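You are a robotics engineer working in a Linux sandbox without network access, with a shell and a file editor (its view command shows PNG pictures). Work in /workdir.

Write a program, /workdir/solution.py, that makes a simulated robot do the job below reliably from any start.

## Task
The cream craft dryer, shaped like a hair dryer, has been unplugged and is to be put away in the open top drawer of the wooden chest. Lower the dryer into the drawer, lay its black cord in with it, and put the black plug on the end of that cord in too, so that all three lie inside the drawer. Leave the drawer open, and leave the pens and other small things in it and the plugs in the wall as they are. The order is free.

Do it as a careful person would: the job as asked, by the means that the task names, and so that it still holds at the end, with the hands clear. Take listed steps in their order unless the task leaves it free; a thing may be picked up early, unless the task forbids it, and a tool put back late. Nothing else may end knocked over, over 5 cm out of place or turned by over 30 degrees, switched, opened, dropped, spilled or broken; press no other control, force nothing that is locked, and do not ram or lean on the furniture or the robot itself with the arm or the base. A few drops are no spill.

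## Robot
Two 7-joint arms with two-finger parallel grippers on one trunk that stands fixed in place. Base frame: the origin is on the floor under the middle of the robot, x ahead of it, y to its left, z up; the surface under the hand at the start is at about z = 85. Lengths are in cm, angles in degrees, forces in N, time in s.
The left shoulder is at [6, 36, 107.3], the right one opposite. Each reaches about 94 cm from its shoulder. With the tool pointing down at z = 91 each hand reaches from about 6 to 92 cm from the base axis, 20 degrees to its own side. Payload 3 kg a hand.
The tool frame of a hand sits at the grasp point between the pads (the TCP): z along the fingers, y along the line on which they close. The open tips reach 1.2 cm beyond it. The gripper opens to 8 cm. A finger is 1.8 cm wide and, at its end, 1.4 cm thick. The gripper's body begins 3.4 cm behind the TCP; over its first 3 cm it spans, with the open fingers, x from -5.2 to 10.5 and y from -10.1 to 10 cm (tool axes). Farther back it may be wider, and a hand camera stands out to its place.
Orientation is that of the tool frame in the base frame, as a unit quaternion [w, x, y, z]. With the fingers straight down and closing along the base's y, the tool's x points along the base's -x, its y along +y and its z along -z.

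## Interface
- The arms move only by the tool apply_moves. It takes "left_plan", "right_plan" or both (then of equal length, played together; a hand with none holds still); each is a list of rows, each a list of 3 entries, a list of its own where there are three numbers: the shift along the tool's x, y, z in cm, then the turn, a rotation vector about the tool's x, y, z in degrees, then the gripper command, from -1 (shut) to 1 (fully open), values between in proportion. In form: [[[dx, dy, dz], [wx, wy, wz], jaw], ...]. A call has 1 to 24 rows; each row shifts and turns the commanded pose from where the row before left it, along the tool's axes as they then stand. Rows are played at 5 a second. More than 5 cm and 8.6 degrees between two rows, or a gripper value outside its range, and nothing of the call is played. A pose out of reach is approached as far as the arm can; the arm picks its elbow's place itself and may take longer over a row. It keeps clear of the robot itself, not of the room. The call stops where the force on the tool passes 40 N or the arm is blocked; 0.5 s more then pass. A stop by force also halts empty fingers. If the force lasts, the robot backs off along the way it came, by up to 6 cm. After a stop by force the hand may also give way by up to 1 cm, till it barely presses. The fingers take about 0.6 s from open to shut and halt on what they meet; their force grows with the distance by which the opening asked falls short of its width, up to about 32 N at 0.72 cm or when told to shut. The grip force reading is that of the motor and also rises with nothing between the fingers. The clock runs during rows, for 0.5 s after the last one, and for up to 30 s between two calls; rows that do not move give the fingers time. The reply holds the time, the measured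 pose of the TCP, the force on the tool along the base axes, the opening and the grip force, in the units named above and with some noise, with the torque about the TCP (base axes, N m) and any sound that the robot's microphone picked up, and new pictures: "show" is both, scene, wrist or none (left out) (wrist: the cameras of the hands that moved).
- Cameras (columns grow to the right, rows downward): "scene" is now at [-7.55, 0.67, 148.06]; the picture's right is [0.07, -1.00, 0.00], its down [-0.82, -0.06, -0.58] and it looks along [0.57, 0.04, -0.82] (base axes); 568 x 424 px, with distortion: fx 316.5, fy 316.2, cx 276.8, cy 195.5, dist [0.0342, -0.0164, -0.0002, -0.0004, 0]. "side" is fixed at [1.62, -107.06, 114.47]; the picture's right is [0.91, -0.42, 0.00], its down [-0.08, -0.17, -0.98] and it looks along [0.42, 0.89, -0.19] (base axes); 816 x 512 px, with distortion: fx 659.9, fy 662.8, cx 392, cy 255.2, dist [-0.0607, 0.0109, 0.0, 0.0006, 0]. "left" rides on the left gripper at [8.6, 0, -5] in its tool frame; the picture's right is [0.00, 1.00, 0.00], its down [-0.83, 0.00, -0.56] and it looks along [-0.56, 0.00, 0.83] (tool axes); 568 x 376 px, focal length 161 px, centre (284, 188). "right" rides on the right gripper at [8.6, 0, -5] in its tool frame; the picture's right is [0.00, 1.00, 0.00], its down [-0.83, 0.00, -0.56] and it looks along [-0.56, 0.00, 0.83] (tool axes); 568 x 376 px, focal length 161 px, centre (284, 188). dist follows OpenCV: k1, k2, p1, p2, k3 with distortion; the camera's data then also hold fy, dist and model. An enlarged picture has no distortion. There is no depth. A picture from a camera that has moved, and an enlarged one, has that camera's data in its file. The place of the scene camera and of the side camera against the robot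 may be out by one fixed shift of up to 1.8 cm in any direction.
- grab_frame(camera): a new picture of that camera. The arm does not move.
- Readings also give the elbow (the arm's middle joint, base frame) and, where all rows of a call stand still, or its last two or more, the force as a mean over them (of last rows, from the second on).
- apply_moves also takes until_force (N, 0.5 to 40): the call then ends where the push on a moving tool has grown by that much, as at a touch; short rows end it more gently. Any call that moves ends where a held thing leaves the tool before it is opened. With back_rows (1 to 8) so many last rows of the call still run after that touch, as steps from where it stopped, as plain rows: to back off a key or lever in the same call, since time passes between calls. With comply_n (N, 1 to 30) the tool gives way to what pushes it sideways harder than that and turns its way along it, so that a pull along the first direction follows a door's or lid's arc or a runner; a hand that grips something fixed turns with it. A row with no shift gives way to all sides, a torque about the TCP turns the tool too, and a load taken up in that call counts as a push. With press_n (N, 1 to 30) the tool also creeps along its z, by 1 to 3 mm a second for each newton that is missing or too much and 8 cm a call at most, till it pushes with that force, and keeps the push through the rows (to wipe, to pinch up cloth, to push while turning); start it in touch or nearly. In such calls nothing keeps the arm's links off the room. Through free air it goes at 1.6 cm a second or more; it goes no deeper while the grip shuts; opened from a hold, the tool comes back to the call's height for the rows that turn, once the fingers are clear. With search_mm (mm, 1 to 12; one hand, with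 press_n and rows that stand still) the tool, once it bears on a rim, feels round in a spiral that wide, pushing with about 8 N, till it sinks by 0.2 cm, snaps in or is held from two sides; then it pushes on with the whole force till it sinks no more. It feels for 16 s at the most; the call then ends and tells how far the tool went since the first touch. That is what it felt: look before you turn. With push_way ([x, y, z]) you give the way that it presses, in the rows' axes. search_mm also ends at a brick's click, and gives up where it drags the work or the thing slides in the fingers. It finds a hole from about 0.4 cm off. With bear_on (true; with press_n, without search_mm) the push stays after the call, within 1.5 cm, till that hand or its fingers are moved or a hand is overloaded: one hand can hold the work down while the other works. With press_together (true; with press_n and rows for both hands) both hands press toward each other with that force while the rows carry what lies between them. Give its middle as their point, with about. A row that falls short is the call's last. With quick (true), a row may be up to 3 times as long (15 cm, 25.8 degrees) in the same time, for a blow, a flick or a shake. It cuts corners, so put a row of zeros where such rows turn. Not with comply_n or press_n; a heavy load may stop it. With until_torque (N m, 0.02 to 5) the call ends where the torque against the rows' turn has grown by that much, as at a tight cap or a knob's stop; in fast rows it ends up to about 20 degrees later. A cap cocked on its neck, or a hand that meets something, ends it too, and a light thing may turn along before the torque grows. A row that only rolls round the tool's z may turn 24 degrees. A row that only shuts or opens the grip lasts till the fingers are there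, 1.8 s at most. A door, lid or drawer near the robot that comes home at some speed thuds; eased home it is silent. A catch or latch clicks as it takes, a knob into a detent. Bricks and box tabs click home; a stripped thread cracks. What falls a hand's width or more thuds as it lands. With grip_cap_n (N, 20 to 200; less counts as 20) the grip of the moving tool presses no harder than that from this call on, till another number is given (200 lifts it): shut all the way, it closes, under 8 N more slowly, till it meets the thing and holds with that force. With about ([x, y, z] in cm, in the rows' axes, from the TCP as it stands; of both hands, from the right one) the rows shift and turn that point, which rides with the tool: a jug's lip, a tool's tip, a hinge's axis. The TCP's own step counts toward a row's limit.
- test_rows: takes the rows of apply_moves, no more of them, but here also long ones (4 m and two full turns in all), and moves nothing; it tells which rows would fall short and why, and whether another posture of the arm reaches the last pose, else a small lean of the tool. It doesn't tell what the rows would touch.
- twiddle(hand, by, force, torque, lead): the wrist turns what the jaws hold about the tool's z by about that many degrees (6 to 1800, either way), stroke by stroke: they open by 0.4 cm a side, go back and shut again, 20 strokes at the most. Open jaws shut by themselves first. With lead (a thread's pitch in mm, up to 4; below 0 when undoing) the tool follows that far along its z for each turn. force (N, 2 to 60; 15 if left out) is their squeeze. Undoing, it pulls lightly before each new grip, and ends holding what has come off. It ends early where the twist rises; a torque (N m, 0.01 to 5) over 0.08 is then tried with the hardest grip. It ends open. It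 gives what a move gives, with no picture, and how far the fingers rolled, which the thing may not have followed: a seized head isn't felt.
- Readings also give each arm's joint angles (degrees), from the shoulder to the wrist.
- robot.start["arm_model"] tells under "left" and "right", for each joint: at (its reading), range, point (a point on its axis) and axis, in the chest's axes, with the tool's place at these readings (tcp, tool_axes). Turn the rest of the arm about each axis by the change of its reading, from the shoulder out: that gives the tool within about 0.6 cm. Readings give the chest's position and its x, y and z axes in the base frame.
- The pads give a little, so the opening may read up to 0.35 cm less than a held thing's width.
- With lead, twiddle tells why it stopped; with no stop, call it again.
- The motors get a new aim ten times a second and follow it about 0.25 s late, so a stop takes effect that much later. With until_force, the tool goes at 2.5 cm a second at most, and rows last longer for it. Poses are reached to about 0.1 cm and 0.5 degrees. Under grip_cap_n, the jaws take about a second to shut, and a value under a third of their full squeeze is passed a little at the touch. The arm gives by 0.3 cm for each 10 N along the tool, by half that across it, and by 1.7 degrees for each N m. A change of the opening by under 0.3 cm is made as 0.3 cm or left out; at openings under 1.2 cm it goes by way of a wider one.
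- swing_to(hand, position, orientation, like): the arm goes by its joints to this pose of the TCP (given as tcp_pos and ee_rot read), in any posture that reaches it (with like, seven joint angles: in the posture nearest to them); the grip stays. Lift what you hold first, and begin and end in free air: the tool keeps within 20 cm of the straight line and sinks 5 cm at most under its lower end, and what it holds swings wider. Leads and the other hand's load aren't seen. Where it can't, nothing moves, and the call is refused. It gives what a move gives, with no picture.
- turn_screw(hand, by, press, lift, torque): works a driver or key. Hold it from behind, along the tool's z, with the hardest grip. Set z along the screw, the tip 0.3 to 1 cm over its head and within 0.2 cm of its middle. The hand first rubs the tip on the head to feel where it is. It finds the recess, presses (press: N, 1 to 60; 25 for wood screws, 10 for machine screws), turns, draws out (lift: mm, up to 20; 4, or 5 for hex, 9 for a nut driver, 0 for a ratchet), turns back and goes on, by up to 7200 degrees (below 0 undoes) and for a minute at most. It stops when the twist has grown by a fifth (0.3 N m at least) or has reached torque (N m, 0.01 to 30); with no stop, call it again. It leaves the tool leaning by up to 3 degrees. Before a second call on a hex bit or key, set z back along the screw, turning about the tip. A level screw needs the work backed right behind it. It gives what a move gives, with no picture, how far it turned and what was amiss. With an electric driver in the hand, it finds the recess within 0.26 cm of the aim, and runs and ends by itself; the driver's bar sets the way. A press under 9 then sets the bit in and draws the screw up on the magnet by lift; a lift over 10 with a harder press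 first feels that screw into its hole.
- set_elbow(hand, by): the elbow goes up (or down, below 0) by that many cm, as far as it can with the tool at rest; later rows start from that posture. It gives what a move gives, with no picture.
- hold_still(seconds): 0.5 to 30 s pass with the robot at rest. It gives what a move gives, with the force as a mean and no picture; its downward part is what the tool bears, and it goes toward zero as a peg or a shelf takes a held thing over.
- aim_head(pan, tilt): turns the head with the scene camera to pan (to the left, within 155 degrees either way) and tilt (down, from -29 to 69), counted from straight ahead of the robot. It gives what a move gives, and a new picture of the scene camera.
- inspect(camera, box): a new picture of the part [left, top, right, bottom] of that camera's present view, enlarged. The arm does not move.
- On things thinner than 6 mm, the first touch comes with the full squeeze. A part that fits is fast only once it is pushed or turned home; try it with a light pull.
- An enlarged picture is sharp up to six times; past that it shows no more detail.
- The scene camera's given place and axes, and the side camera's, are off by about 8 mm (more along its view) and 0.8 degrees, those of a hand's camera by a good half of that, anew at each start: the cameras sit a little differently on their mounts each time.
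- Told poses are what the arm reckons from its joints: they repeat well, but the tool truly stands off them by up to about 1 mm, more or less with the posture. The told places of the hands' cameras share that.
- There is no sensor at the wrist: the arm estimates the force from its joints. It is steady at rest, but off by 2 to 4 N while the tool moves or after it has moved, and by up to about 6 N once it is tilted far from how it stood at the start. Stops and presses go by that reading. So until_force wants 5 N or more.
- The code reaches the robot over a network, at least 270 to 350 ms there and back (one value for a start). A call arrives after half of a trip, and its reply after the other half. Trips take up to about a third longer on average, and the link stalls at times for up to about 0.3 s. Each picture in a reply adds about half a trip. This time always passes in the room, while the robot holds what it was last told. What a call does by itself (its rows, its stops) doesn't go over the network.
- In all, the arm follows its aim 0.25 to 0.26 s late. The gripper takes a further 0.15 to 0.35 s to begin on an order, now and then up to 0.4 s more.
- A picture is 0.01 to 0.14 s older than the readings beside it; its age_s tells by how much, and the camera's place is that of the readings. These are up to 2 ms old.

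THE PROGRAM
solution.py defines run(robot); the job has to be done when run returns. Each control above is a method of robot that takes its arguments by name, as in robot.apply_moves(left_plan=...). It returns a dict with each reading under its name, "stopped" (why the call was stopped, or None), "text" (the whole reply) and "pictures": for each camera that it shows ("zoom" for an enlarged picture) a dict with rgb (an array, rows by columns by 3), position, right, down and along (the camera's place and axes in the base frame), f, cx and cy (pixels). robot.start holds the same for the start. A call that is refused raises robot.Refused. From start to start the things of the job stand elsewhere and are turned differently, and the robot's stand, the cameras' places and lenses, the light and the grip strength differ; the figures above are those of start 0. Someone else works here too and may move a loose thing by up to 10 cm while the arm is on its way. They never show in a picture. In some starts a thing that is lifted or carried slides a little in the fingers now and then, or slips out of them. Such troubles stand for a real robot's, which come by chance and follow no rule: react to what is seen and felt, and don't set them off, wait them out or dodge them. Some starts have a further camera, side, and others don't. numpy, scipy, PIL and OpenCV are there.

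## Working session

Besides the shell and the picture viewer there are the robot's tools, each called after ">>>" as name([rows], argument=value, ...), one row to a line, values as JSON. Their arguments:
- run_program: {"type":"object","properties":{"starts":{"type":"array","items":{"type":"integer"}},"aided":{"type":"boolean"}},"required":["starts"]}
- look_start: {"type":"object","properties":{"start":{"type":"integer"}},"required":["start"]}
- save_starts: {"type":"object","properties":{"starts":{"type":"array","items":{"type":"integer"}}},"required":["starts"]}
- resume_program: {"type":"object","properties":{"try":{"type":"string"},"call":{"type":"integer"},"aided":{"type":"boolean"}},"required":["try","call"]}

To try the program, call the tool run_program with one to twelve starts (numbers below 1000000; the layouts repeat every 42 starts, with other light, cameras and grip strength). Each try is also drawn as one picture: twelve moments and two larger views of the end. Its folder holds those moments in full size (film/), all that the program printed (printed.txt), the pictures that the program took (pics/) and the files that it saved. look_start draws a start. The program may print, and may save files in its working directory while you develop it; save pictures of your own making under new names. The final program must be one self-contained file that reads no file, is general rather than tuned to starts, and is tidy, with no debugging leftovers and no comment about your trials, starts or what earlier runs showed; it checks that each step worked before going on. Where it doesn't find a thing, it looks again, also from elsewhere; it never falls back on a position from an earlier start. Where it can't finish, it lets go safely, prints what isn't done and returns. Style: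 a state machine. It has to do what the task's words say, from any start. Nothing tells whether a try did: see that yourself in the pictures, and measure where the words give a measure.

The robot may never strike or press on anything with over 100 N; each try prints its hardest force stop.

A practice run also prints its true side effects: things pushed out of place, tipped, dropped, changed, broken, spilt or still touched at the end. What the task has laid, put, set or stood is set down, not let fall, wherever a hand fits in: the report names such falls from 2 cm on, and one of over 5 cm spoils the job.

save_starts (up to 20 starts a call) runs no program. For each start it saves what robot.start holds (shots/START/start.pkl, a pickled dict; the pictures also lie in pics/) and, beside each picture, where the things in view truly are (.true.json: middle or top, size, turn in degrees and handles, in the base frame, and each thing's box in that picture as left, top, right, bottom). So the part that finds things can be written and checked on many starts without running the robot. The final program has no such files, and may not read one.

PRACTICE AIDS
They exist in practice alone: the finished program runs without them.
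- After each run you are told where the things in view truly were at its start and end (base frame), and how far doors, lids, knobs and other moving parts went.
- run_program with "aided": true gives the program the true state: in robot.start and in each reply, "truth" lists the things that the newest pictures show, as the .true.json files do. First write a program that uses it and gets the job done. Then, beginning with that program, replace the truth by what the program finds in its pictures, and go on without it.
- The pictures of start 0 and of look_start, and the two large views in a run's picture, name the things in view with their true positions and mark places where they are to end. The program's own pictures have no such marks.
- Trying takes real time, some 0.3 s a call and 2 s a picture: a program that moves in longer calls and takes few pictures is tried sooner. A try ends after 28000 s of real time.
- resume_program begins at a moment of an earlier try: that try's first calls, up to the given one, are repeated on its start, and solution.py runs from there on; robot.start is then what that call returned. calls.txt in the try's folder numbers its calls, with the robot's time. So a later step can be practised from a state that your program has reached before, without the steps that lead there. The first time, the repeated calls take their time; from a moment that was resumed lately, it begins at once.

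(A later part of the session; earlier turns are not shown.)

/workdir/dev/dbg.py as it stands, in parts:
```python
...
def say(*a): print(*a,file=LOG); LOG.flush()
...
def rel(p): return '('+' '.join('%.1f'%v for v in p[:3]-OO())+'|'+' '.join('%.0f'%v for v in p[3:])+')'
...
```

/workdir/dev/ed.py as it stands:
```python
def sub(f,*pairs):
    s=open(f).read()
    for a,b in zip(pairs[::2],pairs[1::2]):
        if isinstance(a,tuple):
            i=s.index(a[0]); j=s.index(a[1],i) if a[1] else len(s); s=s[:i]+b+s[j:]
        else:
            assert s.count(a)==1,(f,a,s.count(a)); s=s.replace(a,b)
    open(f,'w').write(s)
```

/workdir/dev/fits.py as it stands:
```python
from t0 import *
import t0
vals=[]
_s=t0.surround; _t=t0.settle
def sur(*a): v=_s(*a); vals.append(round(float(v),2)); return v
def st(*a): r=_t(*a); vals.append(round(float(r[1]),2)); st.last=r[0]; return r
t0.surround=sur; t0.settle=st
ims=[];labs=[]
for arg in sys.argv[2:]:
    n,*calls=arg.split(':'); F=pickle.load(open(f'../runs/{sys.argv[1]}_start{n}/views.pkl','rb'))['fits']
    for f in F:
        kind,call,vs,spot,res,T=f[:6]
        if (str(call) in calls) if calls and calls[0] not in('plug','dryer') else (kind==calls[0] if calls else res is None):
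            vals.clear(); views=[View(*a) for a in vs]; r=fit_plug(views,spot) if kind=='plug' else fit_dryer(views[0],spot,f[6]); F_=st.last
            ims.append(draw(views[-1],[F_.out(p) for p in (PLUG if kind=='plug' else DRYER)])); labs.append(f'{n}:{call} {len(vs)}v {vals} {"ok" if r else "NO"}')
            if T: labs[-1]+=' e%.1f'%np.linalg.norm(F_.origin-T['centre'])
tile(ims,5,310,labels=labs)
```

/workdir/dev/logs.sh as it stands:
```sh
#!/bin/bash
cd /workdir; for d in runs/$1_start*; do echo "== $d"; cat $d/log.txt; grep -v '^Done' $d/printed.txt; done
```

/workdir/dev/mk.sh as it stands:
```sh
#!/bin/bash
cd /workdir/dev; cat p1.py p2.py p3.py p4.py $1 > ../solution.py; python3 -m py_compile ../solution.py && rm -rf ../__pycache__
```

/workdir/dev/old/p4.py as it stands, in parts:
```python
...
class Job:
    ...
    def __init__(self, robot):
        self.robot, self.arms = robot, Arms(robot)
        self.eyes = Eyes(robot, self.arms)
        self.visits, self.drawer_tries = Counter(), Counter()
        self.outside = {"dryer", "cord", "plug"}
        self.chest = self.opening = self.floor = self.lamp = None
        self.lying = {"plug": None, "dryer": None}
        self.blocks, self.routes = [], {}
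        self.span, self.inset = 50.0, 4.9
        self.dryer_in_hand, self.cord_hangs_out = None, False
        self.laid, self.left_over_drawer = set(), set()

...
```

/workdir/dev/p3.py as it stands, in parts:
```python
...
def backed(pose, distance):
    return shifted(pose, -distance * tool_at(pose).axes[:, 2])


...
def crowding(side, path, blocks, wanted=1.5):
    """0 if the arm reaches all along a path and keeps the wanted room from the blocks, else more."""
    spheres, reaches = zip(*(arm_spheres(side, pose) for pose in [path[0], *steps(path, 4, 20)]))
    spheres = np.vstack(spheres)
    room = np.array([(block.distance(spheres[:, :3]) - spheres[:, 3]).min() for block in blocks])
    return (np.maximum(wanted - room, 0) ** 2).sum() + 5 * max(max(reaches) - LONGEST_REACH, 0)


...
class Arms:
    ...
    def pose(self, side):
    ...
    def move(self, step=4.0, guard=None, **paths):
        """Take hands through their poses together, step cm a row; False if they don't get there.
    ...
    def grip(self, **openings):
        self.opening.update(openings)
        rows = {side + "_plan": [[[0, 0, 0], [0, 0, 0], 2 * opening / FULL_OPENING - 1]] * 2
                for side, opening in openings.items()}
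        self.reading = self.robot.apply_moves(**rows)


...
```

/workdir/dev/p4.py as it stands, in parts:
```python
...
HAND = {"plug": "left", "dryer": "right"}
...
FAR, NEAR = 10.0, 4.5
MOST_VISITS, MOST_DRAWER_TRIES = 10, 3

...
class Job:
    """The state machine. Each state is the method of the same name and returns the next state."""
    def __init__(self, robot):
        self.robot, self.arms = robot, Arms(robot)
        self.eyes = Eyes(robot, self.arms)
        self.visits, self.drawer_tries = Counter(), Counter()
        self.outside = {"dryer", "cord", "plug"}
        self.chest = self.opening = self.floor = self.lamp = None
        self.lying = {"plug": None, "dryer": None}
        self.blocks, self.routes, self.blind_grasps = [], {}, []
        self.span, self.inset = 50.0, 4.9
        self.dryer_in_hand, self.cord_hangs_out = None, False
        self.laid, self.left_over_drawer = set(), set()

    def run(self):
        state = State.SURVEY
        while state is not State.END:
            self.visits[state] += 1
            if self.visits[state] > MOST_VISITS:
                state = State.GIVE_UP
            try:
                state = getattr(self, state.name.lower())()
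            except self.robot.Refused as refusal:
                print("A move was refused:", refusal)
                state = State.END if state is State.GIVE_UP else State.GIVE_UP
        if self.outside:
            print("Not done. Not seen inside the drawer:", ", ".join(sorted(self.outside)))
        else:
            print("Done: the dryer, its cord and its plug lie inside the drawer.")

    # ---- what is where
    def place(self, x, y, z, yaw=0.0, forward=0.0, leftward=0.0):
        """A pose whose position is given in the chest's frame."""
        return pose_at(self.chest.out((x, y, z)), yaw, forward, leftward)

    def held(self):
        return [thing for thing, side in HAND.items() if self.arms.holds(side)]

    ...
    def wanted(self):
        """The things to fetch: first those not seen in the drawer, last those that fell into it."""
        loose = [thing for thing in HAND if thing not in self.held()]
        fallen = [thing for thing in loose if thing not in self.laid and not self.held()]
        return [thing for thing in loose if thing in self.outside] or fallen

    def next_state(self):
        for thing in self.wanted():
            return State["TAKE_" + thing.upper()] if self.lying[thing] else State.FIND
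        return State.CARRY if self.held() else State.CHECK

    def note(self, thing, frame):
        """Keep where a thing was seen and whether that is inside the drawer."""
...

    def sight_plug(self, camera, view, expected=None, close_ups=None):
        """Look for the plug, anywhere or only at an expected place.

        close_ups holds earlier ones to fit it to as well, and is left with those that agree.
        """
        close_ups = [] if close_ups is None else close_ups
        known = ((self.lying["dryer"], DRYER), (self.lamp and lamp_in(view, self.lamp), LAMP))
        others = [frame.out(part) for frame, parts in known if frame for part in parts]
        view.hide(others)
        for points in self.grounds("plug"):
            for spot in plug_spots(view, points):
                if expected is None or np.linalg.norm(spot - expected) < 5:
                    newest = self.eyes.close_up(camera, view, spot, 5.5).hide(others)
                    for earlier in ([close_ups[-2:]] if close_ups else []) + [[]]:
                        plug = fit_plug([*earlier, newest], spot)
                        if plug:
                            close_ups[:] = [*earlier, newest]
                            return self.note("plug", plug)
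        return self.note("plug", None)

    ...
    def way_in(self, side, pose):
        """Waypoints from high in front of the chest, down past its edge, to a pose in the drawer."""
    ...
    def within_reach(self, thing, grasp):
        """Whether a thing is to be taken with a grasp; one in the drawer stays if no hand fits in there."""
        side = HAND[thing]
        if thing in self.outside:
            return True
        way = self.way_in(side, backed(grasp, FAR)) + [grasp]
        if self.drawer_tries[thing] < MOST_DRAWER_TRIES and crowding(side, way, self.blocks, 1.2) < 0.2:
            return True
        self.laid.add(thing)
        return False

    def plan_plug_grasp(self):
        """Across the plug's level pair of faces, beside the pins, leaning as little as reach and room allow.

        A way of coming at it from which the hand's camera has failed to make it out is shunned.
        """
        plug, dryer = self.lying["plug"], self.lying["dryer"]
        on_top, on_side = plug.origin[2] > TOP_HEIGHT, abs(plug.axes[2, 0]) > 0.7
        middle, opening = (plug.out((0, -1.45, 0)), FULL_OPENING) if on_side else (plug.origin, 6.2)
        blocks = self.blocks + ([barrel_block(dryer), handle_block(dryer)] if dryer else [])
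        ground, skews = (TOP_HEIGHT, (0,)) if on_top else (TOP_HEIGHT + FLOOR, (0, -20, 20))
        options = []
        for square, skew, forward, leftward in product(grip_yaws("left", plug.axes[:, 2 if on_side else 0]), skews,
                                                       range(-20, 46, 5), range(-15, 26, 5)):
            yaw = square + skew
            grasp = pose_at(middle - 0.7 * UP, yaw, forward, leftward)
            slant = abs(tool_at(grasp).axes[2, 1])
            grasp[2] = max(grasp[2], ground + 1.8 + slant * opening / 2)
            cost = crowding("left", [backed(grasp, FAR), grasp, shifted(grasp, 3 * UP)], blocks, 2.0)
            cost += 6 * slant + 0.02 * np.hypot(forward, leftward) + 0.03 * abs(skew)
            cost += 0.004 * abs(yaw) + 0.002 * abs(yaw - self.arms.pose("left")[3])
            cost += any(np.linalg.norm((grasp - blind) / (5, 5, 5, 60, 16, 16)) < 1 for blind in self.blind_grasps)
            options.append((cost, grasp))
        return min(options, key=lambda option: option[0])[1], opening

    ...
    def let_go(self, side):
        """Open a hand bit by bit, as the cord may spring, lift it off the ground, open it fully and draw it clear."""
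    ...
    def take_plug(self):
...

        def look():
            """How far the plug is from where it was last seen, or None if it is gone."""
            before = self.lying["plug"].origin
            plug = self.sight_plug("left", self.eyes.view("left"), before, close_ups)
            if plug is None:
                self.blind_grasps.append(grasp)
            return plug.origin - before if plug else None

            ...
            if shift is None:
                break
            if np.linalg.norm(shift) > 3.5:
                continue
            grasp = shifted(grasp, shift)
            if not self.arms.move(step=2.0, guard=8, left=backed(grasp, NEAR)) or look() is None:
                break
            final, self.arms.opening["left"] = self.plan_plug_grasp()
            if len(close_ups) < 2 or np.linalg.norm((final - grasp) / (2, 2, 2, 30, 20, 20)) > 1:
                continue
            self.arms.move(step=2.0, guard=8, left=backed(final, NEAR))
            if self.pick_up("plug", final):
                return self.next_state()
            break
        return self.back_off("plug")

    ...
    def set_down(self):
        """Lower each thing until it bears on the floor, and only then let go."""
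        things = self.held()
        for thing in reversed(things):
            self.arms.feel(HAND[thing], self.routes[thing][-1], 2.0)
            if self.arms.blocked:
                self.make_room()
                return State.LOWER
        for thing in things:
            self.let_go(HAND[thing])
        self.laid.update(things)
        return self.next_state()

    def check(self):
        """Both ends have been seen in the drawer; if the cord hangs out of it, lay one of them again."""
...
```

View /workdir/dev/t.png

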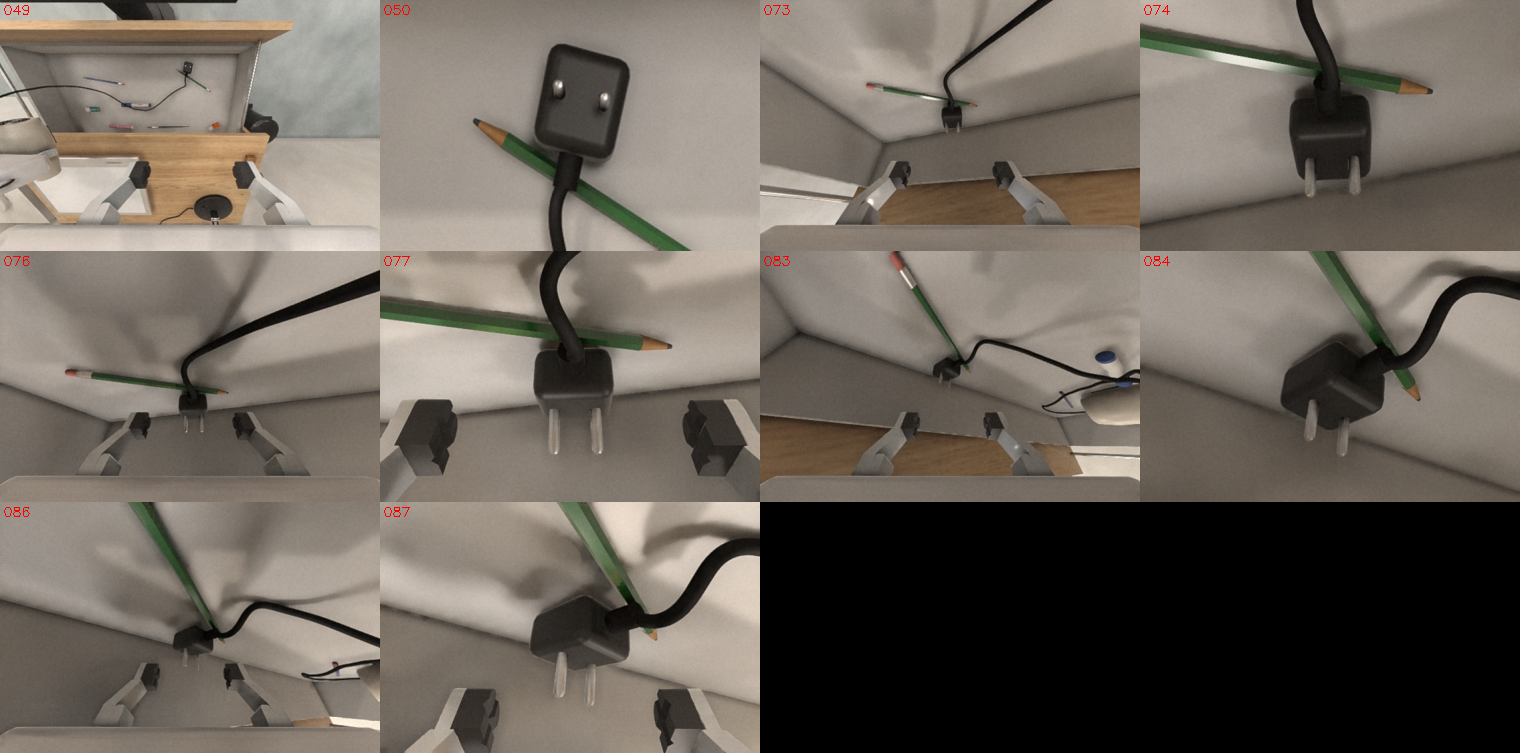

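```bash
cd /workdir/dev; python3 - <<'E'
from ed import sub
sub('p4.py',
'''        if self.outside:
            print("Not done. Not seen inside the drawer:", ", ".join(sorted(self.outside)))
        else:
            print("Done: the dryer, its cord and its plug lie inside the drawer.")
''','''        fallen = set(HAND) - self.laid - self.outside
        if self.outside:
            print("Not done. Not seen inside the drawer:", ", ".join(sorted(self.outside)))
        if fallen:
            print("Not done. In the drawer, but not set down by hand:", ", ".join(sorted(fallen)))
        if not self.outside and not fallen:
            print("Done: the dryer, its cord and its plug lie inside the drawer.")
''',
'''        self.blocks, self.routes, self.blind_grasps = [], {}, []
''','''        self.blocks, self.routes = [], {}
        self.close_ups, self.blind_grasps = [], []
''',
'''        fallen = [thing for thing in loose if thing not in self.laid and not self.held()]
        return [thing for thing in loose if thing in self.outside] or fallen
''','''        fallen = [thing for thing in loose if thing not in self.laid and self.drawer_tries[thing] < MOST_DRAWER_TRIES]
        return [thing for thing in loose if thing in self.outside] or ([] if self.held() else fallen)
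''',
'''    def sight_plug(self, camera, view, expected=None, close_ups=None):
        """Look for the plug, anywhere or only at an expected place.

        close_ups holds earlier ones to fit it to as well, and is left with those that agree.
        """
        close_ups = [] if close_ups is None else close_ups
''','''    def sight_plug(self, camera, view, expected=None):
        """Look for the plug, anywhere or only at an expected place.

        There it is fitted to the hand's first and latest close-ups of it as well, as long as they agree.
        """
        kept = [] if expected is None else self.close_ups[:1] + self.close_ups[1:][-2:]
''',
'''([close_ups[-2:]] if close_ups else []) + [[]]:''','''[kept, []] if kept else [[]]:''',
'''                            close_ups[:] = [*earlier, newest]
''','''                            self.close_ups = [] if camera == "scene" else [*earlier, newest]
''',
'''        """Whether a thing is to be taken with a grasp; one in the drawer stays if no hand fits in there."""
        side = HAND[thing]
        if thing in self.outside:
            return True
        way = self.way_in(side, backed(grasp, FAR)) + [grasp]
        if self.drawer_tries[thing] < MOST_DRAWER_TRIES and crowding(side, way, self.blocks, 1.2) < 0.2:
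            return True
        self.laid.add(thing)
        return False
''','''        """Whether there is room for a grasp of a thing that lies in the drawer; if not, that counts as a try."""
        side = HAND[thing]
        if thing in self.outside:
            return True
        fits = crowding(side, self.way_in(side, backed(grasp, FAR)) + [grasp], self.blocks, 1.2) < 0.2
        self.drawer_tries[thing] += not fits
        return fits
''',
'''(0, -20, 20))''','''(0, -18, 18, -34, 34))''',
'''MOST_VISITS, MOST_DRAWER_TRIES = 10, 3''','''MOST_VISITS, MOST_DRAWER_TRIES = 12, 4''',
'''        close_ups = []

        def look():''','''        def look():''',
'''before, close_ups)''','''before)''',
'''len(close_ups) < 2''','''len(self.close_ups) < 2''',
'''        self.laid.update(things)
''','''        self.laid.update(things)
        for thing in HAND:
            self.note(thing, None)
''')
E
ls old; grep -l "drop\|DROP" *.py old/* 2>/dev/null; cat d1.py | head -30
cat > dres.py <<'E'

# ---- resume support (development)
_run=run
def run(robot):
    for c in('left','right'):
        robot.start.setdefault('pictures',{})[c]=robot.grab_frame(camera=c)['pictures'][c]
    for h,q in (('left',[6.8,-5.3,4.4,120.4,0.5,64.9,11.0]),('right',[6.3,-3.9,5.1,127.7,0.4,56.2,11.1])): pass
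    _i=Job.__init__
    def i(s,r): _i(s,r); s.laid={'dryer'}; s.left_over_drawer={'left','right'}
    Job.__init__=i
    _s=Job.survey
    def s(j):
        _s(j); j.note('plug',None); return j.next_state()
    Job.survey=s
    _run(robot)
E
./mk.sh "dbg.py dres.py"
```

```text
dbg.py
p1.py
p2.py
p3.py
p4.py
e6.py
e8.py
def run(robot):
    setup(robot)
    o=robot.grab_frame(camera='left'); robot.inspect(camera='left',box=[204,160,364,320])
    o2=robot.grab_frame(camera='right'); robot.inspect(camera='right',box=[134,100,434,376])
    for z in (o,o2):
        for t in z['truth']:
            if t['name'] in('craft dryer','craft dryer plug'): print(t['name'],t['centre'],t['yaw'],t['tilt'])
    print(r.pose('left').round(1),r.pose('right').round(1),[r.last[k] for k in('left_width','left_finger_force','right_width','right_finger_force')])
```

>>> resume_program(try="052_start431", call=48, aided=true)

```text
start 431: the program ran to its end; ended at 237 s after 54 calls; force stops 0; side effects: none; picture: runs/053_start431/film.png
truly, at the start (base frame, cm): craft dryer middle [77.5, -10.1, 90.9], turned 0.0 degrees; top craft chest drawer inside top [49.2, 15.0, 63.6], turned -90.0 degrees; craft dryer cord middle [57.4, 1.5, 82.2]; craft dryer plug middle [63.1, 28.6, 86.9], turned -91.0 degrees; dryer switch middle [73.8, -12.8, 91.5], slid to 0.0 (shut 0.0, open 1.4); light box power button middle [63.8, -19.5, 87.2], slid to -0.0 (shut 0.0, open 0.2); light box middle [77.8, -3.0, 86.1], turned -90.0 degrees; rubber stamp middle [65.0, 55.0, 88.9], turned 0.0 degrees; top craft chest drawer middle [42.5, 15.0, 68.1], slid to 30.0 (shut 0.0, open 39.3); desk lamp middle [80.9, 45.0, 107.8], turned -90.0 degrees
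truly, at the end (base frame, cm): craft dryer middle [49.3, -7.5, 67.2], turned 0.0 degrees; top craft chest drawer inside top [49.2, 15.0, 63.6], turned -90.0 degrees; craft dryer cord middle [43.5, 0.1, 65.3]; craft dryer plug middle [36.4, 23.5, 65.8], turned -99.0 degrees; rubber stamp middle [65.0, 55.0, 88.9], turned 0.0 degrees
truly, parts that move: dryer switch slides from 0 (shut) to 14 (open) mm: 0 at the start, 0 to 0 on the way, 0 at the end; light box power button slides from 0 (shut) to 2 (open) mm: -0 at the start, -0 to -0 on the way, -0 at the end; top craft chest drawer slides from 0 (shut) to 393 (open) mm: 300 at the start, 300 to 300 on the way, 300 at the end; desk lamp switch slides from 0 (shut) to 2 (open) mm: -0 at the start, -0 to -0 on the way, -0 at the end; middle craft chest drawer slides from 0 (shut) to 393 (open) mm: 0 at the start, 0 to 0 on the way, 0 at the end
Done: the dryer, its cord and its plug lie inside the drawer.
```

```bash
cd /workdir/dev; ./logs.sh 053; cat > ddrop.py <<'E'

# ---- development only: let go of a thing over the drawer once, to exercise the recovery
_fo=Job.follow; DONE=[]
def fo(j,first,last,step):
    if not DONE and len(j.held())==2 and first==0:
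        DONE.append(1); r=np.random.default_rng(int(abs(j.chest.origin.sum()*1000)))
        k=r.choice([1,1,2]); j.arms.move(step=2.5,guard=10,**{HAND[t]:j.routes[t][0:k] for t in j.held()})
        say('  DROP',WHAT,rel(j.arms.pose(HAND[WHAT])))
        j.arms.grip(**{HAND[WHAT]:8.0}); j.robot.hold_still(seconds=1); j.let_go(HAND[WHAT]); return False
    return _fo(j,first,last,step)
Job.follow=fo
WHAT='plug'
_wr=Job.within_reach
def wr(j,thing,grasp):
    r=_wr(j,thing,grasp)
    if grasp[2]<80: say('   plan',thing,rel(grasp),r)
    return r
Job.within_reach=wr
E
./mk.sh "dbg.py ddrop.py"
```

```text
== runs/053_start431
  plug (-21.0 19.1 -19.6|-192 -20 5) off [-0.1 -0.1 -0.4] w 3.59 
  rel l (-18.7 8.7 -19.5|-192 -20 5)   pencil1 1.2 0; marker pen 5.3 26;
  d SURVEY@12 p FIND@15 p p TAKE_P@28 CARRY@28 LOWER@29 SET_DO@39 p FIND@43 d FIND@45 CHECK@52 t=237
  END pencil1 1.2 0; marker pen 5.3 26; cordtop 70.5 plug (-18.7 8.7 -19.2|) ok
```

>>> run_program(starts=[0,1,3,4,7,9,10,12], aided=true)

```text
start 0: the program ran to its end; ended at 286 s after 121 calls; force stops 0; side effects: none; picture: runs/054_start0/film.png
truly, at the start (base frame, cm): craft dryer middle [77.5, -15.1, 90.9], turned 0.0 degrees; top craft chest drawer inside top [49.2, 10.0, 63.6], turned -90.0 degrees; craft dryer cord middle [58.2, -11.3, 84.8]; craft dryer plug middle [56.4, 14.1, 87.1], turned 18.0 degrees; light box power button middle [63.8, -24.5, 87.2], slid to -0.0 (shut 0.0, open 0.2); dryer switch middle [73.8, -17.8, 91.5], slid to 0.0 (shut 0.0, open 1.4); light box middle [77.8, -8.0, 86.1], turned -90.0 degrees; rubber stamp middle [65.0, 50.0, 88.9], turned 0.0 degrees; desk lamp middle [80.9, 40.0, 107.8], turned -90.0 degrees; desk lamp switch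 middle [88.1, 35.3, 87.2], slid to -0.0 (shut 0.0, open 0.2); eraser middle [51.9, -17.1, 64.1], turned -91.0 degrees; desk fan vanes middle [81.1, -59.0, 111.5], turned to 0.0 degrees (shut 0.0, open 180.0); desk fan speed dial middle [78.3, -59.0, 89.7], turned to 0.0 degrees (shut 0.0, open 120.0); desk fan middle [85.3, -59.0, 104.9], turned -90.0 degrees; highlighter middle [61.1, -5.3, 64.4], turned -95.0 degrees
truly, at the end (base frame, cm): craft dryer middle [49.4, -12.6, 67.7], turned 2.0 degrees; top craft chest drawer inside top [49.2, 10.0, 63.6], turned -90.0 degrees; craft dryer cord middle [41.9, -6.8, 66.2]; craft dryer plug middle [52.9, 14.5, 65.5], turned -8.0 degrees; top craft chest drawer middle [42.5, 10.0, 68.1], slid to 30.0 (shut 0.0, open 39.3); pencil middle [40.5, 31.2, 63.9], turned -121.0 degrees; art brush middle [61.3, 18.5, 64.0], turned -89.0 degrees; rubber stamp middle [65.0, 50.0, 88.9], turned 0.0 degrees; marker pen middle [54.3, -1.0, 64.4], turned -90.0 degrees; pencil middle [39.4, -7.8, 63.9], turned -99.0 degrees; eraser middle [60.8, 42.0, 64.1], turned -61.0 degrees; highlighter middle [61.1, -5.3, 64.4], turned -95.0 degrees; dryer switch middle [45.8, -15.4, 68.0], slid to 0.0 (shut 0.0, open 1.4); light box middle [77.8, -8.0, 86.1], turned -90.0 degrees
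truly, parts that move: light box power button slides from 0 (shut) to 2 (open) mm: -0 at the start, -0 to -0 on the way, -0 at the end; dryer switch slides from 0 (shut) to 14 (open) mm: 0 at the start, 0 to 0 on the way, 0 at the end; desk lamp switch slides from 0 (shut) to 2 (open) mm: -0 at the start, -0 to -0 on the way, -0 at the end; desk fan vanes turns from 0 (shut) to 180 (open) degrees: 0 at the start, 0 to 0 on the way, 0 at the end; desk fan speed dial turns from 0 (shut) to 120 (open) degrees: 0 at the start, 0 to 0 on the way, 0 at the end; top craft chest drawer slides from 0 (shut) to 393 (open) mm: 300 at the start, 300 to 300 on the way, 300 at the end; middle craft chest drawer slides from 0 (shut) to 393 (open) mm: 0 at the start, 0 to 0 on the way, 0 at the end
Not done. Not seen inside the drawer: cord, plug

start 1: the program ran to its end; ended at 197 s after 86 calls; force stops 0; side effects: dryer plug was dropped, not set down; craft dryer plug was let fall 28 cm into its place; picture: runs/054_start1/film.png
truly, at the start (base frame, cm): craft dryer middle [82.5, -5.1, 90.9], turned 0.0 degrees; top craft chest drawer inside top [54.2, 20.0, 63.6], turned -90.0 degrees; craft dryer cord middle [65.6, 4.4, 87.3]; craft dryer plug middle [77.6, 32.4, 86.9], turned 21.0 degrees; light box power button middle [68.8, -14.5, 87.2], slid to -0.0 (shut 0.0, open 0.2); dryer switch middle [78.8, -7.8, 91.5], slid to 0.0 (shut 0.0, open 1.4); light box middle [82.8, 2.0, 86.1], turned -90.0 degrees; desk fan vanes middle [86.1, -49.0, 111.5], turned to 0.0 degrees (shut 0.0, open 180.0); desk fan speed dial middle [83.3, -49.0, 89.7], turned to 0.0 degrees (shut 0.0, open 120.0); desk fan middle [90.3, -49.0, 104.9], turned -90.0 degrees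; light box plug middle [108.8, -14.0, 100.0], turned -90.0 degrees; rubber stamp middle [70.0, 60.0, 88.9], turned 0.0 degrees; eraser middle [56.9, -7.1, 64.1], turned -91.0 degrees; light box cord middle [105.0, -9.0, 87.8]
truly, at the end (base frame, cm): craft dryer middle [54.3, -2.8, 67.2], turned 0.0 degrees; top craft chest drawer inside top [54.2, 20.0, 63.6], turned -90.0 degrees; craft dryer cord middle [44.1, 6.3, 64.7]; craft dryer plug middle [50.6, 36.7, 66.2], turned 95.0 degrees
truly, parts that move: light box power button slides from 0 (shut) to 2 (open) mm: -0 at the start, -0 to -0 on the way, -0 at the end; dryer switch slides from 0 (shut) to 14 (open) mm: 0 at the start, 0 to 0 on the way, 0 at the end; desk fan vanes turns from 0 (shut) to 180 (open) degrees: 0 at the start, 0 to 0 on the way, 0 at the end; desk fan speed dial turns from 0 (shut) to 120 (open) degrees: 0 at the start, 0 to 0 on the way, 0 at the end; top craft chest drawer slides from 0 (shut) to 393 (open) mm: 300 at the start, 300 to 300 on the way, 300 at the end; desk lamp switch slides from 0 (shut) to 2 (open) mm: -0 at the start, -0 to -0 on the way, -0 at the end; middle craft chest drawer slides from 0 (shut) to 393 (open) mm: 0 at the start, 0 to 0 on the way, 0 at the end
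Done: the dryer, its cord and its plug lie inside the drawer.

start 3: the program ran to its end; ended at 214 s after 96 calls; force stops 0; side effects: none; picture: runs/054_start3/film.png
truly, at the start (base frame, cm): craft dryer middle [77.5, -10.1, 90.9], turned 0.0 degrees; top craft chest drawer inside top [49.2, 15.0, 63.6], turned -90.0 degrees; craft dryer cord middle [58.2, 4.8, 84.9]; craft dryer plug middle [58.6, 25.4, 87.0], turned 161.0 degrees; light box power button middle [63.8, -19.5, 87.2], slid to -0.0 (shut 0.0, open 0.2); dryer switch middle [73.8, -12.8, 91.5], slid to 0.0 (shut 0.0, open 1.4); rubber stamp middle [65.0, 55.0, 88.9], turned 0.0 degrees; light box middle [77.8, -3.0, 86.1], turned -90.0 degrees; desk lamp middle [80.9, 45.0, 107.8], turned -90.0 degrees; desk lamp switch middle [88.1, 40.3, 87.2], slid to -0.0 (shut 0.0, open 0.2); eraser middle [51.9, -12.1, 64.1], turned -91.0 degrees; highlighter middle [61.1, -0.3, 64.4], turned -95.0 degrees; light box cord middle [100.0, -14.0, 87.8]; light box plug middle [103.8, -19.0, 100.0], turned -90.0 degrees; eraser middle [60.8, 47.0, 64.1], turned -61.0 degrees; pencil middle [40.5, 36.2, 63.9], turned -121.0 degrees
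truly, at the end (base frame, cm): craft dryer middle [49.6, -8.3, 67.3], turned 1.0 degrees; top craft chest drawer inside top [49.2, 15.0, 63.6], turned -90.0 degrees; craft dryer cord middle [43.1, 5.9, 64.7]; craft dryer plug middle [45.1, 32.5, 66.0], turned -59.0 degrees; rubber stamp middle [65.0, 55.0, 88.9], turned 0.0 degrees
truly, parts that move: light box power button slides from 0 (shut) to 2 (open) mm: -0 at the start, -0 to -0 on the way, -0 at the end; dryer switch slides from 0 (shut) to 14 (open) mm: 0 at the start, 0 to 0 on the way, 0 at the end; desk lamp switch slides from 0 (shut) to 2 (open) mm: -0 at the start, -0 to -0 on the way, -0 at the end; top craft chest drawer slides from 0 (shut) to 393 (open) mm: 300 at the start, 300 to 300 on the way, 300 at the end
Done: the dryer, its cord and its plug lie inside the drawer.

start 4: the program ran to its end; ended at 210 s after 93 calls; force stops 4, the hardest at 40 N; side effects: dryer plug was dropped, not set down; craft dryer plug was let fall 26 cm into its place; picture: runs/054_start4/film.png
truly, at the start (base frame, cm): craft dryer middle [77.5, -5.1, 90.9], turned 0.0 degrees; top craft chest drawer inside top [49.2, 20.0, 63.6], turned -90.0 degrees; craft dryer cord middle [56.4, 3.4, 81.4]; craft dryer plug middle [56.4, 33.6, 86.9], turned -14.0 degrees; light box power button middle [63.8, -14.5, 87.2], slid to -0.0 (shut 0.0, open 0.2); dryer switch middle [73.8, -7.8, 91.5], slid to 0.0 (shut 0.0, open 1.4); light box middle [77.8, 2.0, 86.1], turned -90.0 degrees; desk fan vanes middle [81.1, -49.0, 111.5], turned to 0.0 degrees (shut 0.0, open 180.0); desk fan speed dial middle [78.3, -49.0, 89.7], turned to 0.0 degrees (shut 0.0, open 120.0); light box plug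 middle [103.8, -14.0, 100.0], turned -90.0 degrees; desk fan middle [85.3, -49.0, 104.9], turned -90.0 degrees; light box cord middle [100.0, -9.0, 87.8]; rubber stamp middle [65.0, 60.0, 88.9], turned 0.0 degrees
truly, at the end (base frame, cm): craft dryer middle [49.4, -2.5, 67.2], turned 0.0 degrees; top craft chest drawer inside top [49.2, 20.0, 63.6], turned -90.0 degrees; craft dryer cord middle [41.5, 6.3, 65.3]; craft dryer plug middle [45.4, 37.3, 65.9], turned 146.0 degrees; rubber stamp middle [65.0, 60.0, 88.9], turned 0.0 degrees; pencil middle [40.4, 41.2, 63.9], turned -123.0 degrees
truly, parts that move: light box power button slides from 0 (shut) to 2 (open) mm: -0 at the start, -0 to -0 on the way, -0 at the end; dryer switch slides from 0 (shut) to 14 (open) mm: 0 at the start, 0 to 0 on the way, 0 at the end; desk fan vanes turns from 0 (shut) to 180 (open) degrees: 0 at the start, 0 to 0 on the way, 0 at the end; desk fan speed dial turns from 0 (shut) to 120 (open) degrees: 0 at the start, 0 to 0 on the way, 0 at the end; top craft chest drawer slides from 0 (shut) to 393 (open) mm: 300 at the start, 300 to 300 on the way, 300 at the end; desk lamp switch slides from 0 (shut) to 2 (open) mm: -0 at the start, -0 to -0 on the way, -0 at the end
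Done: the dryer, its cord and its plug lie inside the drawer.

start 7: the program ran to its end; ended at 207 s after 89 calls; force stops 0; side effects: none; picture: runs/054_start7/film.png
truly, at the start (base frame, cm): craft dryer middle [77.5, -10.1, 90.9], turned 0.0 degrees; top craft chest drawer inside top [49.2, 15.0, 63.6], turned -90.0 degrees; craft dryer cord middle [57.1, 6.8, 84.2]; craft dryer plug middle [56.8, 37.1, 86.6], turned -114.0 degrees; desk lamp middle [80.9, 45.0, 107.8], turned -90.0 degrees; rubber stamp middle [65.0, 55.0, 88.9], turned 0.0 degrees; desk fan vanes middle [81.1, -54.0, 111.5], turned to 0.0 degrees (shut 0.0, open 180.0); desk fan speed dial middle [78.3, -54.0, 89.7], turned to 0.0 degrees (shut 0.0, open 120.0); light box middle [77.8, -3.0, 86.1], turned -90.0 degrees
truly, at the end (base frame, cm): craft dryer middle [49.5, -7.6, 67.3], turned 1.0 degrees; top craft chest drawer inside top [49.2, 15.0, 63.6], turned -90.0 degrees; craft dryer cord middle [42.7, 4.3, 65.3]; craft dryer plug middle [44.9, 31.5, 65.9], turned -84.0 degrees; rubber stamp middle [65.0, 55.0, 88.9], turned 0.0 degrees; pencil middle [30.6, 38.0, 63.9], turned -82.0 degrees
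truly, parts that move: desk fan vanes turns from 0 (shut) to 180 (open) degrees: 0 at the start, 0 to 0 on the way, 0 at the end; desk fan speed dial turns from 0 (shut) to 120 (open) degrees: 0 at the start, 0 to 0 on the way, 0 at the end; light box power button slides from 0 (shut) to 2 (open) mm: -0 at the start, -0 to -0 on the way, -0 at the end; dryer switch slides from 0 (shut) to 14 (open) mm: 0 at the start, 0 to 0 on the way, 0 at the end; top craft chest drawer slides from 0 (shut) to 393 (open) mm: 300 at the start, 300 to 300 on the way, 300 at the end; desk lamp switch slides from 0 (shut) to 2 (open) mm: -0 at the start, -0 to -0 on the way, -0 at the end; middle craft chest drawer slides from 0 (shut) to 393 (open) mm: 0 at the start, 0 to 0 on the way, 0 at the end
Done: the dryer, its cord and its plug lie inside the drawer.

start 9: the program ran to its end; ended at 221 s after 90 calls; force stops 0; side effects: none; picture: runs/054_start9/film.png
truly, at the start (base frame, cm): craft dryer middle [77.5, -10.1, 90.9], turned 0.0 degrees; top craft chest drawer inside top [49.2, 15.0, 63.6], turned -90.0 degrees; craft dryer cord middle [62.7, -2.1, 86.9]; craft dryer plug middle [76.8, 26.2, 87.0], turned -1.0 degrees; dryer switch middle [73.8, -12.8, 91.5], slid to 0.0 (shut 0.0, open 1.4); light box power button middle [63.8, -19.5, 87.2], slid to -0.0 (shut 0.0, open 0.2); light box middle [77.8, -3.0, 86.1], turned -90.0 degrees; rubber stamp middle [65.0, 55.0, 88.9], turned 0.0 degrees; desk lamp middle [80.9, 45.0, 107.8], turned -90.0 degrees; desk lamp switch middle [88.1, 40.3, 87.2], slid to -0.0 (shut 0.0, open 0.2); light box plug middle [103.8, -19.0, 100.0], turned -90.0 degrees
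truly, at the end (base frame, cm): craft dryer middle [50.5, -7.4, 67.3], turned 9.0 degrees; top craft chest drawer inside top [49.2, 15.0, 63.6], turned -90.0 degrees; craft dryer cord middle [35.6, 3.1, 64.8]; craft dryer plug middle [45.8, 31.9, 66.1], turned 81.0 degrees; rubber stamp middle [65.0, 55.0, 88.9], turned 0.0 degrees; pencil middle [37.0, 38.4, 63.9], turned -111.0 degrees
truly, parts that move: dryer switch slides from 0 (shut) to 14 (open) mm: 0 at the start, 0 to 0 on the way, 0 at the end; light box power button slides from 0 (shut) to 2 (open) mm: -0 at the start, -0 to -0 on the way, -0 at the end; desk lamp switch slides from 0 (shut) to 2 (open) mm: -0 at the start, -0 to -0 on the way, -0 at the end; top craft chest drawer slides from 0 (shut) to 393 (open) mm: 300 at the start, 300 to 300 on the way, 300 at the end; middle craft chest drawer slides from 0 (shut) to 393 (open) mm: 0 at the start, 0 to 0 on the way, 0 at the end
Done: the dryer, its cord and its plug lie inside the drawer.

start 10: the program ran to its end; ended at 255 s after 109 calls; force stops 0; side effects: none; picture: runs/054_start10/film.png
truly, at the start (base frame, cm): craft dryer middle [82.5, -10.1, 90.9], turned 0.0 degrees; top craft chest drawer inside top [54.2, 15.0, 63.6], turned -90.0 degrees; craft dryer cord middle [61.5, 2.6, 82.0]; craft dryer plug middle [62.1, 28.8, 86.6], turned -113.0 degrees; top craft chest drawer middle [47.5, 15.0, 68.1], slid to 30.0 (shut 0.0, open 39.3); rubber stamp middle [70.0, 55.0, 88.9], turned 0.0 degrees; desk lamp middle [85.9, 45.0, 107.8], turned -90.0 degrees; marker pen middle [55.4, 9.4, 64.5], turned -88.0 degrees; art brush middle [66.3, 23.5, 64.0], turned -89.0 degrees
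truly, at the end (base frame, cm): craft dryer middle [53.0, -7.6, 67.3], turned 0.0 degrees; top craft chest drawer inside top [54.2, 15.0, 63.6], turned -90.0 degrees; craft dryer cord middle [39.0, 3.1, 67.8]; craft dryer plug middle [49.8, 30.5, 65.6], turned -122.0 degrees
truly, parts that move: top craft chest drawer slides from 0 (shut) to 393 (open) mm: 300 at the start, 300 to 300 on the way, 300 at the end; light box power button slides from 0 (shut) to 2 (open) mm: -0 at the start, -0 to -0 on the way, -0 at the end; dryer switch slides from 0 (shut) to 14 (open) mm: 0 at the start, 0 to 0 on the way, 0 at the end; desk lamp switch slides from 0 (shut) to 2 (open) mm: -0 at the start, -0 to -0 on the way, -0 at the end
Done: the dryer, its cord and its plug lie inside the drawer.

start 12: the program ran to its end; ended at 214 s after 86 calls; force stops 0; side effects: none; picture: runs/054_start12/film.png
truly, at the start (base frame, cm): craft dryer middle [82.5, -10.1, 90.9], turned 0.0 degrees; top craft chest drawer inside top [54.2, 15.0, 63.6], turned -90.0 degrees; craft dryer cord middle [63.4, 4.2, 85.0]; craft dryer plug middle [69.9, 27.6, 87.1], turned -139.0 degrees; rubber stamp middle [70.0, 55.0, 88.9], turned 0.0 degrees; top craft chest drawer middle [47.5, 15.0, 68.1], slid to 30.0 (shut 0.0, open 39.3)
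truly, at the end (base frame, cm): craft dryer middle [54.1, -7.8, 67.2], turned 0.0 degrees; top craft chest drawer inside top [54.2, 15.0, 63.6], turned -90.0 degrees; craft dryer cord middle [42.1, 8.4, 64.5]; craft dryer plug middle [51.6, 26.3, 65.6], turned 161.0 degrees
truly, parts that move: top craft chest drawer slides from 0 (shut) to 393 (open) mm: 300 at the start, 300 to 300 on the way, 300 at the end; light box power button slides from 0 (shut) to 2 (open) mm: -0 at the start, -0 to -0 on the way, -0 at the end; dryer switch slides from 0 (shut) to 14 (open) mm: 0 at the start, 0 to 0 on the way, -0 at the end; desk lamp switch slides from 0 (shut) to 2 (open) mm: -0 at the start, -0 to -0 on the way, -0 at the end; middle craft chest drawer slides from 0 (shut) to 393 (open) mm: 0 at the start, 0 to 0 on the way, 0 at the end
Done: the dryer, its cord and its plug lie inside the drawer.
```

```bash
cd /workdir/dev; ./logs.sh 054 | cut -c1-330; python3 fits.py 054 0:plug
```

```text
== runs/054_start0
  plug (1.1 4.2 2.1|-72 0 0) off [ 0.1 -0.1  0. ] w 3.57 
  dryer (22.1 -19.9 6.6|-13 10 -4) off [0.2 0.  0.4] w 7.18 
  DROP plug (-0.1 24.7 9.5|-15 4 -0)
  rel r (-6.1 -17.2 -16.5|0 11 -2)   marker pen 6.7 -3;
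   plan plug (-1.4 3.1 -17.9|-48 45 -10) True
   plan plug (-1.2 2.9 -17.9|-48 45 -10) True
   plan plug (-0.9 2.6 -18.2|-47 45 -15) True
   plan plug (-1.3 3.1 -18.0|-47 45 -10) True
   plan plug (-0.8 2.5 -18.2|-47 45 -15) True
   plan plug (-1.1 2.8 -17.9|-48 45 -10) True
   plan plug (-1.2 2.9 -18.0|-47 45 -10) True
   plan plug (-1.2 2.9 -17.9|-48 45 -10) True
   plan plug (-1.3 3.0 -17.9|-48 45 -10) True
   plan plug (-0.9 2.5 -18.1|-48 45 -15) True
  d p SURVEY@13 p p TAKE_P@24 d d TAKE_D@31 CARRY@35 p FIND@38 CARRY@39 LOWER@40 SET_DO@47 p FIND@50 d FIND@52 TAKE_P@57 p FIND@60 TAKE_P@64 p FIND@67 TAKE_P@71 p FIND@74 TAKE_P@78 p FIND@81 TAKE_P@85 p FIND@88 TAKE_P@92 p FIND@95 TAKE_P@99 p FIND@102 TAKE_P@106 p FIND@109 TAKE_P@113 p FIND@116 TAKE_P@120 GIVE_U@121 t=286
  END marker pen 6.7 -2; cordtop 69.9 plug (-2.4 4.6 -19.5|) OUTSIDE plug cord
Not done. Not seen inside the drawer: cord, plug
== runs/054_start1
  plug (18.0 12.2 1.8|-67 0 0) off [ 0.3 -0.5 -0.1] w 3.57 
  dryer (22.4 -19.7 6.6|-0 18 0) off [-0.1  0.1  0.4] w 7.21 
  DROP plug (0.1 23.8 9.5|-15 4 0)
  rel r (-5.8 -17.3 -16.9|-0 16 0)   pencil1 0.8 0; pencil0 1.2 3;
   plan plug (-12.5 21.1 -19.5|16 -5 0) True
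  plug (-12.5 21.1 -19.6|16 0 0) off [-0.2 -0.2 -0.7] w 3.57 
  rel l (-9.6 16.7 -19.5|17 -0 0)   pencil1 0.6 0; pencil0 0.0 7;
  d p SURVEY@13 p p TAKE_P@24 d d TAKE_D@31 CARRY@35 p FIND@38 CARRY@39 LOWER@40 SET_DO@46 p FIND@49 d FIND@51 p p TAKE_P@63 CARRY@63 LOWER@64 SET_DO@74 p FIND@77 d FIND@79 CHECK@86 t=197
  END pencil1 0.6 0; pencil0 0.1 7; cordtop 66.7 plug (-9.3 17.0 -18.8|) ok
== runs/054_start10
  plug (1.8 13.8 1.8|-24 0 0) off [-0.3  0.1  0.2] w 3.58 
  dryer (22.6 -20.2 6.6|0 14 0) off [ 0.1 -0.1  0.4] w 7.2 
  STOP 31 65.5 stopped in row 7 (right hand): the held thing left the tool; ('r', [18.2, -19.6, 10.4], [-1.4, 1.3, 6.3], 3.7)
  dryer (21.7 -19.7 6.5|-1 10 0) off [ 0.1 -0.1  0.3] w 7.2 
  DROP plug (-10.0 23.6 8.9|-15 4 0)
  rel r (-6.9 -17.3 -15.4|1 10 -0)   pencil1 4.5 8;
   plan plug (-11.4 30.8 -18.2|36 0 25) True
  plug (-11.3 30.8 -18.3|42 0 25) off [-0.1  0.5  1. ] w 3.07 
  rel l (-9.7 16.2 -17.9|42 -0 25)   pencil1 4.7 14;
  d p SURVEY@13 p p TAKE_P@24 d d TAKE_D@35 !d !d !d !d d FIND@40 d d TAKE_D@47 CARRY@50 p FIND@53 CARRY@54 LOWER@55 SET_DO@66 p FIND@69 d FIND@71 p p TAKE_P@84 CARRY@84 LOWER@85 SET_DO@97 p FIND@100 d FIND@102 CHECK@109 t=255
  END pencil1 4.7 14; cordtop 76.1 plug (-10.1 15.5 -19.4|) ok
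== runs/054_start12
  plug (9.8 12.9 1.8|-48 0 0) off [-0.1 -0.  -0.3] w 3.57 
  dryer (22.4 -19.6 6.6|-0 14 0) off [0.1 0.2 0.4] w 7.2 
  DROP plug (-10.0 24.6 9.1|-15 4 0)
  rel r (-6.0 -17.2 -16.7|0 14 -0)   pencil1 2.4 -15;
   plan plug (-6.6 23.1 -19.5|-19 5 0) True
  plug (-7.8 23.9 -19.6|-17 0 0) off [-1.2  1.9 -0.8] w 2.91 
  rel l (-9.9 16.8 -20.2|-16 0 -0)   pencil1 1.8 -23;
  d p SURVEY@13 p p TAKE_P@24 d d TAKE_D@31 CARRY@34 p FIND@37 CARRY@38 LOWER@39 SET_DO@45 p FIND@48 d FIND@51 p p TAKE_P@63 CARRY@63 LOWER@64 SET_DO@74 p FIND@77 d FIND@79 CHECK@86 t=214
  END pencil1 1.7 -23; cordtop 67.3 plug (-8.6 11.5 -19.4|) ok
== runs/054_start3
  plug (3.4 10.6 2.0|-112 0 0) off [-0.   0.3  0. ] w 3.64 
  dryer (22.3 -20.2 6.6|-1 10 0) off [ 0.2 -0.1  0.4] w 7.18 
  DROP plug (-0.1 23.7 9.5|-15 4 0)
  rel r (-5.8 -18.4 -16.6|0 10 -0)   pencil1 1.4 1;
   plan plug (-11.7 24.3 -19.6|19 0 0) True
  plug (-11.6 24.2 -19.6|19 0 0) off [ 0.1  0.3 -0.7] w 3.92 
  rel l (-9.9 17.7 -19.5|19 -0 -0)   pencil1 1.6 1;
  d p SURVEY@13 p p p p TAKE_P@32 d d TAKE_D@39 CARRY@43 p FIND@46 CARRY@47 LOWER@48 SET_DO@55 p FIND@58 d FIND@60 p p TAKE_P@73 CARRY@73 LOWER@74 SET_DO@84 p FIND@87 d FIND@89 CHECK@96 t=214
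  END pencil1 1.6 1; cordtop 67.2 plug (-10.2 17.5 -19.0|) ok
== runs/054_start4
  plug (1.3 13.2 1.8|-104 0 0) off [-0.1 -0.6 -0.1] w 3.56 
  dryer (22.4 -19.9 6.6|-1 10 0) off [0.1 0.  0.4] w 7.2 
  DROP plug (0.0 22.8 9.5|-15 4 -0)
  rel r (-5.8 -17.2 -17.1|-0 10 0)  
   plan plug (-13.3 21.9 -19.5|-110 0 -5) True
  plug (-13.4 21.8 -19.6|-115 -5 -10) off [-0.4  0.2 -0.9] w 4.18 
  rel l (-9.7 16.6 -19.5|-114 -5 -10)   marker pen 1.0 1;
  STOP 76 184.8 stopped in row 4 (left hand): the force on the tool passed i ('l', [-9.4, 17.5, -14.8], [-0.6, -1.0, -0.9], 7.99)
  STOP 78 187.4 stopped in row 2 (left hand): the force on the tool passed i ('l', [-10.0, 17.3, -14.4], [-0.6, 0.3, -1.2], 7.99)
  STOP 85 198.7 stopped in row 2 (left hand): the force on the tool passed i ('l', [-10.6, 17.4, -13.9], [-0.3, -0.3, -0.1], 7.99) ('r', [-9.3, -19.9, 23.0], [-0.6, -1.8, 1.1], 7.99)
  STOP 89 202.9 stopped in row 3 (left hand): the force on the tool passed i ('l', [-10.8, 16.9, -11.2], [0.1, -1.0, 0.9], 7.99) ('r', [-9.0, -20.5, 22.9], [1.6, -1.5, -0.3], 7.99)
  d p SURVEY@13 p p TAKE_P@25 d d TAKE_D@32 CARRY@36 p FIND@39 CARRY@40 LOWER@41 SET_DO@47 p FIND@50 d FIND@52 p p TAKE_P@65 CARRY@65 LOWER@66 SET_DO@77 !p p FIND@82 d FIND@84 CHECK@93 t=210
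  END marker pen 1.0 2; cordtop 69.8 plug (-9.7 17.5 -19.1|) ok
== runs/054_start7
  plug (1.0 22.4 1.9|-22 5 0) off [-0.5  0.3  0.3] w 3.59 
  dryer (22.4 -19.9 6.6|0 10 0) off [ 0.2 -0.1  0.4] w 7.17 
  DROP plug (-0.2 23.6 9.5|-15 4 0)
  rel r (-5.6 -17.3 -17.0|0 10 -1)   pencil1 10.1 39; marker pen 0.8 10;
   plan plug (-8.9 26.9 -19.6|-3 0 0) True
  plug (-10.1 27.1 -19.6|-5 0 0) off [ 0.2  0.  -0.5] w 3.56 
  rel l (-9.9 16.6 -18.6|-5 1 -0)   pencil1 10.1 39; marker pen 4.7 37;
  d p SURVEY@14 p p TAKE_P@25 d d TAKE_D@32 CARRY@36 p FIND@39 CARRY@40 LOWER@41 SET_DO@48 p FIND@51 d FIND@54 p p TAKE_P@66 CARRY@66 LOWER@67 SET_DO@77 p FIND@80 d FIND@82 CHECK@89 t=207
  END pencil1 10.1 39; marker pen 4.3 37; cordtop 68.9 plug (-10.3 16.7 -19.1|) ok
== runs/054_start9
  plug (21.6 10.8 1.8|-90 0 0) off [ 0.  -0.6 -0.2] w 3.56 
  dryer (22.3 -19.8 6.5|0 10 0) off [0.1 0.2 0.3] w 7.16 
  DROP plug (-10.0 23.7 9.0|-15 4 0)
  rel r (-6.2 -17.2 -15.4|0 10 -0)   pencil1 4.1 8;
   plan plug (-14.3 22.8 -19.5|16 -5 0) True
  plug (-14.3 23.0 -19.5|17 -5 0) off [ 0.1  0.1 -0.3] w 3.56 
  rel l (-9.9 16.7 -19.5|17 -5 -0)   pencil1 4.1 10;
  d p SURVEY@13 p p TAKE_P@24 d d TAKE_D@31 CARRY@34 p FIND@37 CARRY@38 LOWER@39 SET_DO@50 p FIND@53 d FIND@55 p p TAKE_P@67 CARRY@67 LOWER@68 SET_DO@78 p FIND@81 d FIND@83 CHECK@90 t=221
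  END pencil1 4.1 10; cordtop 66.7 plug (-9.4 17.0 -18.9|) ok
```

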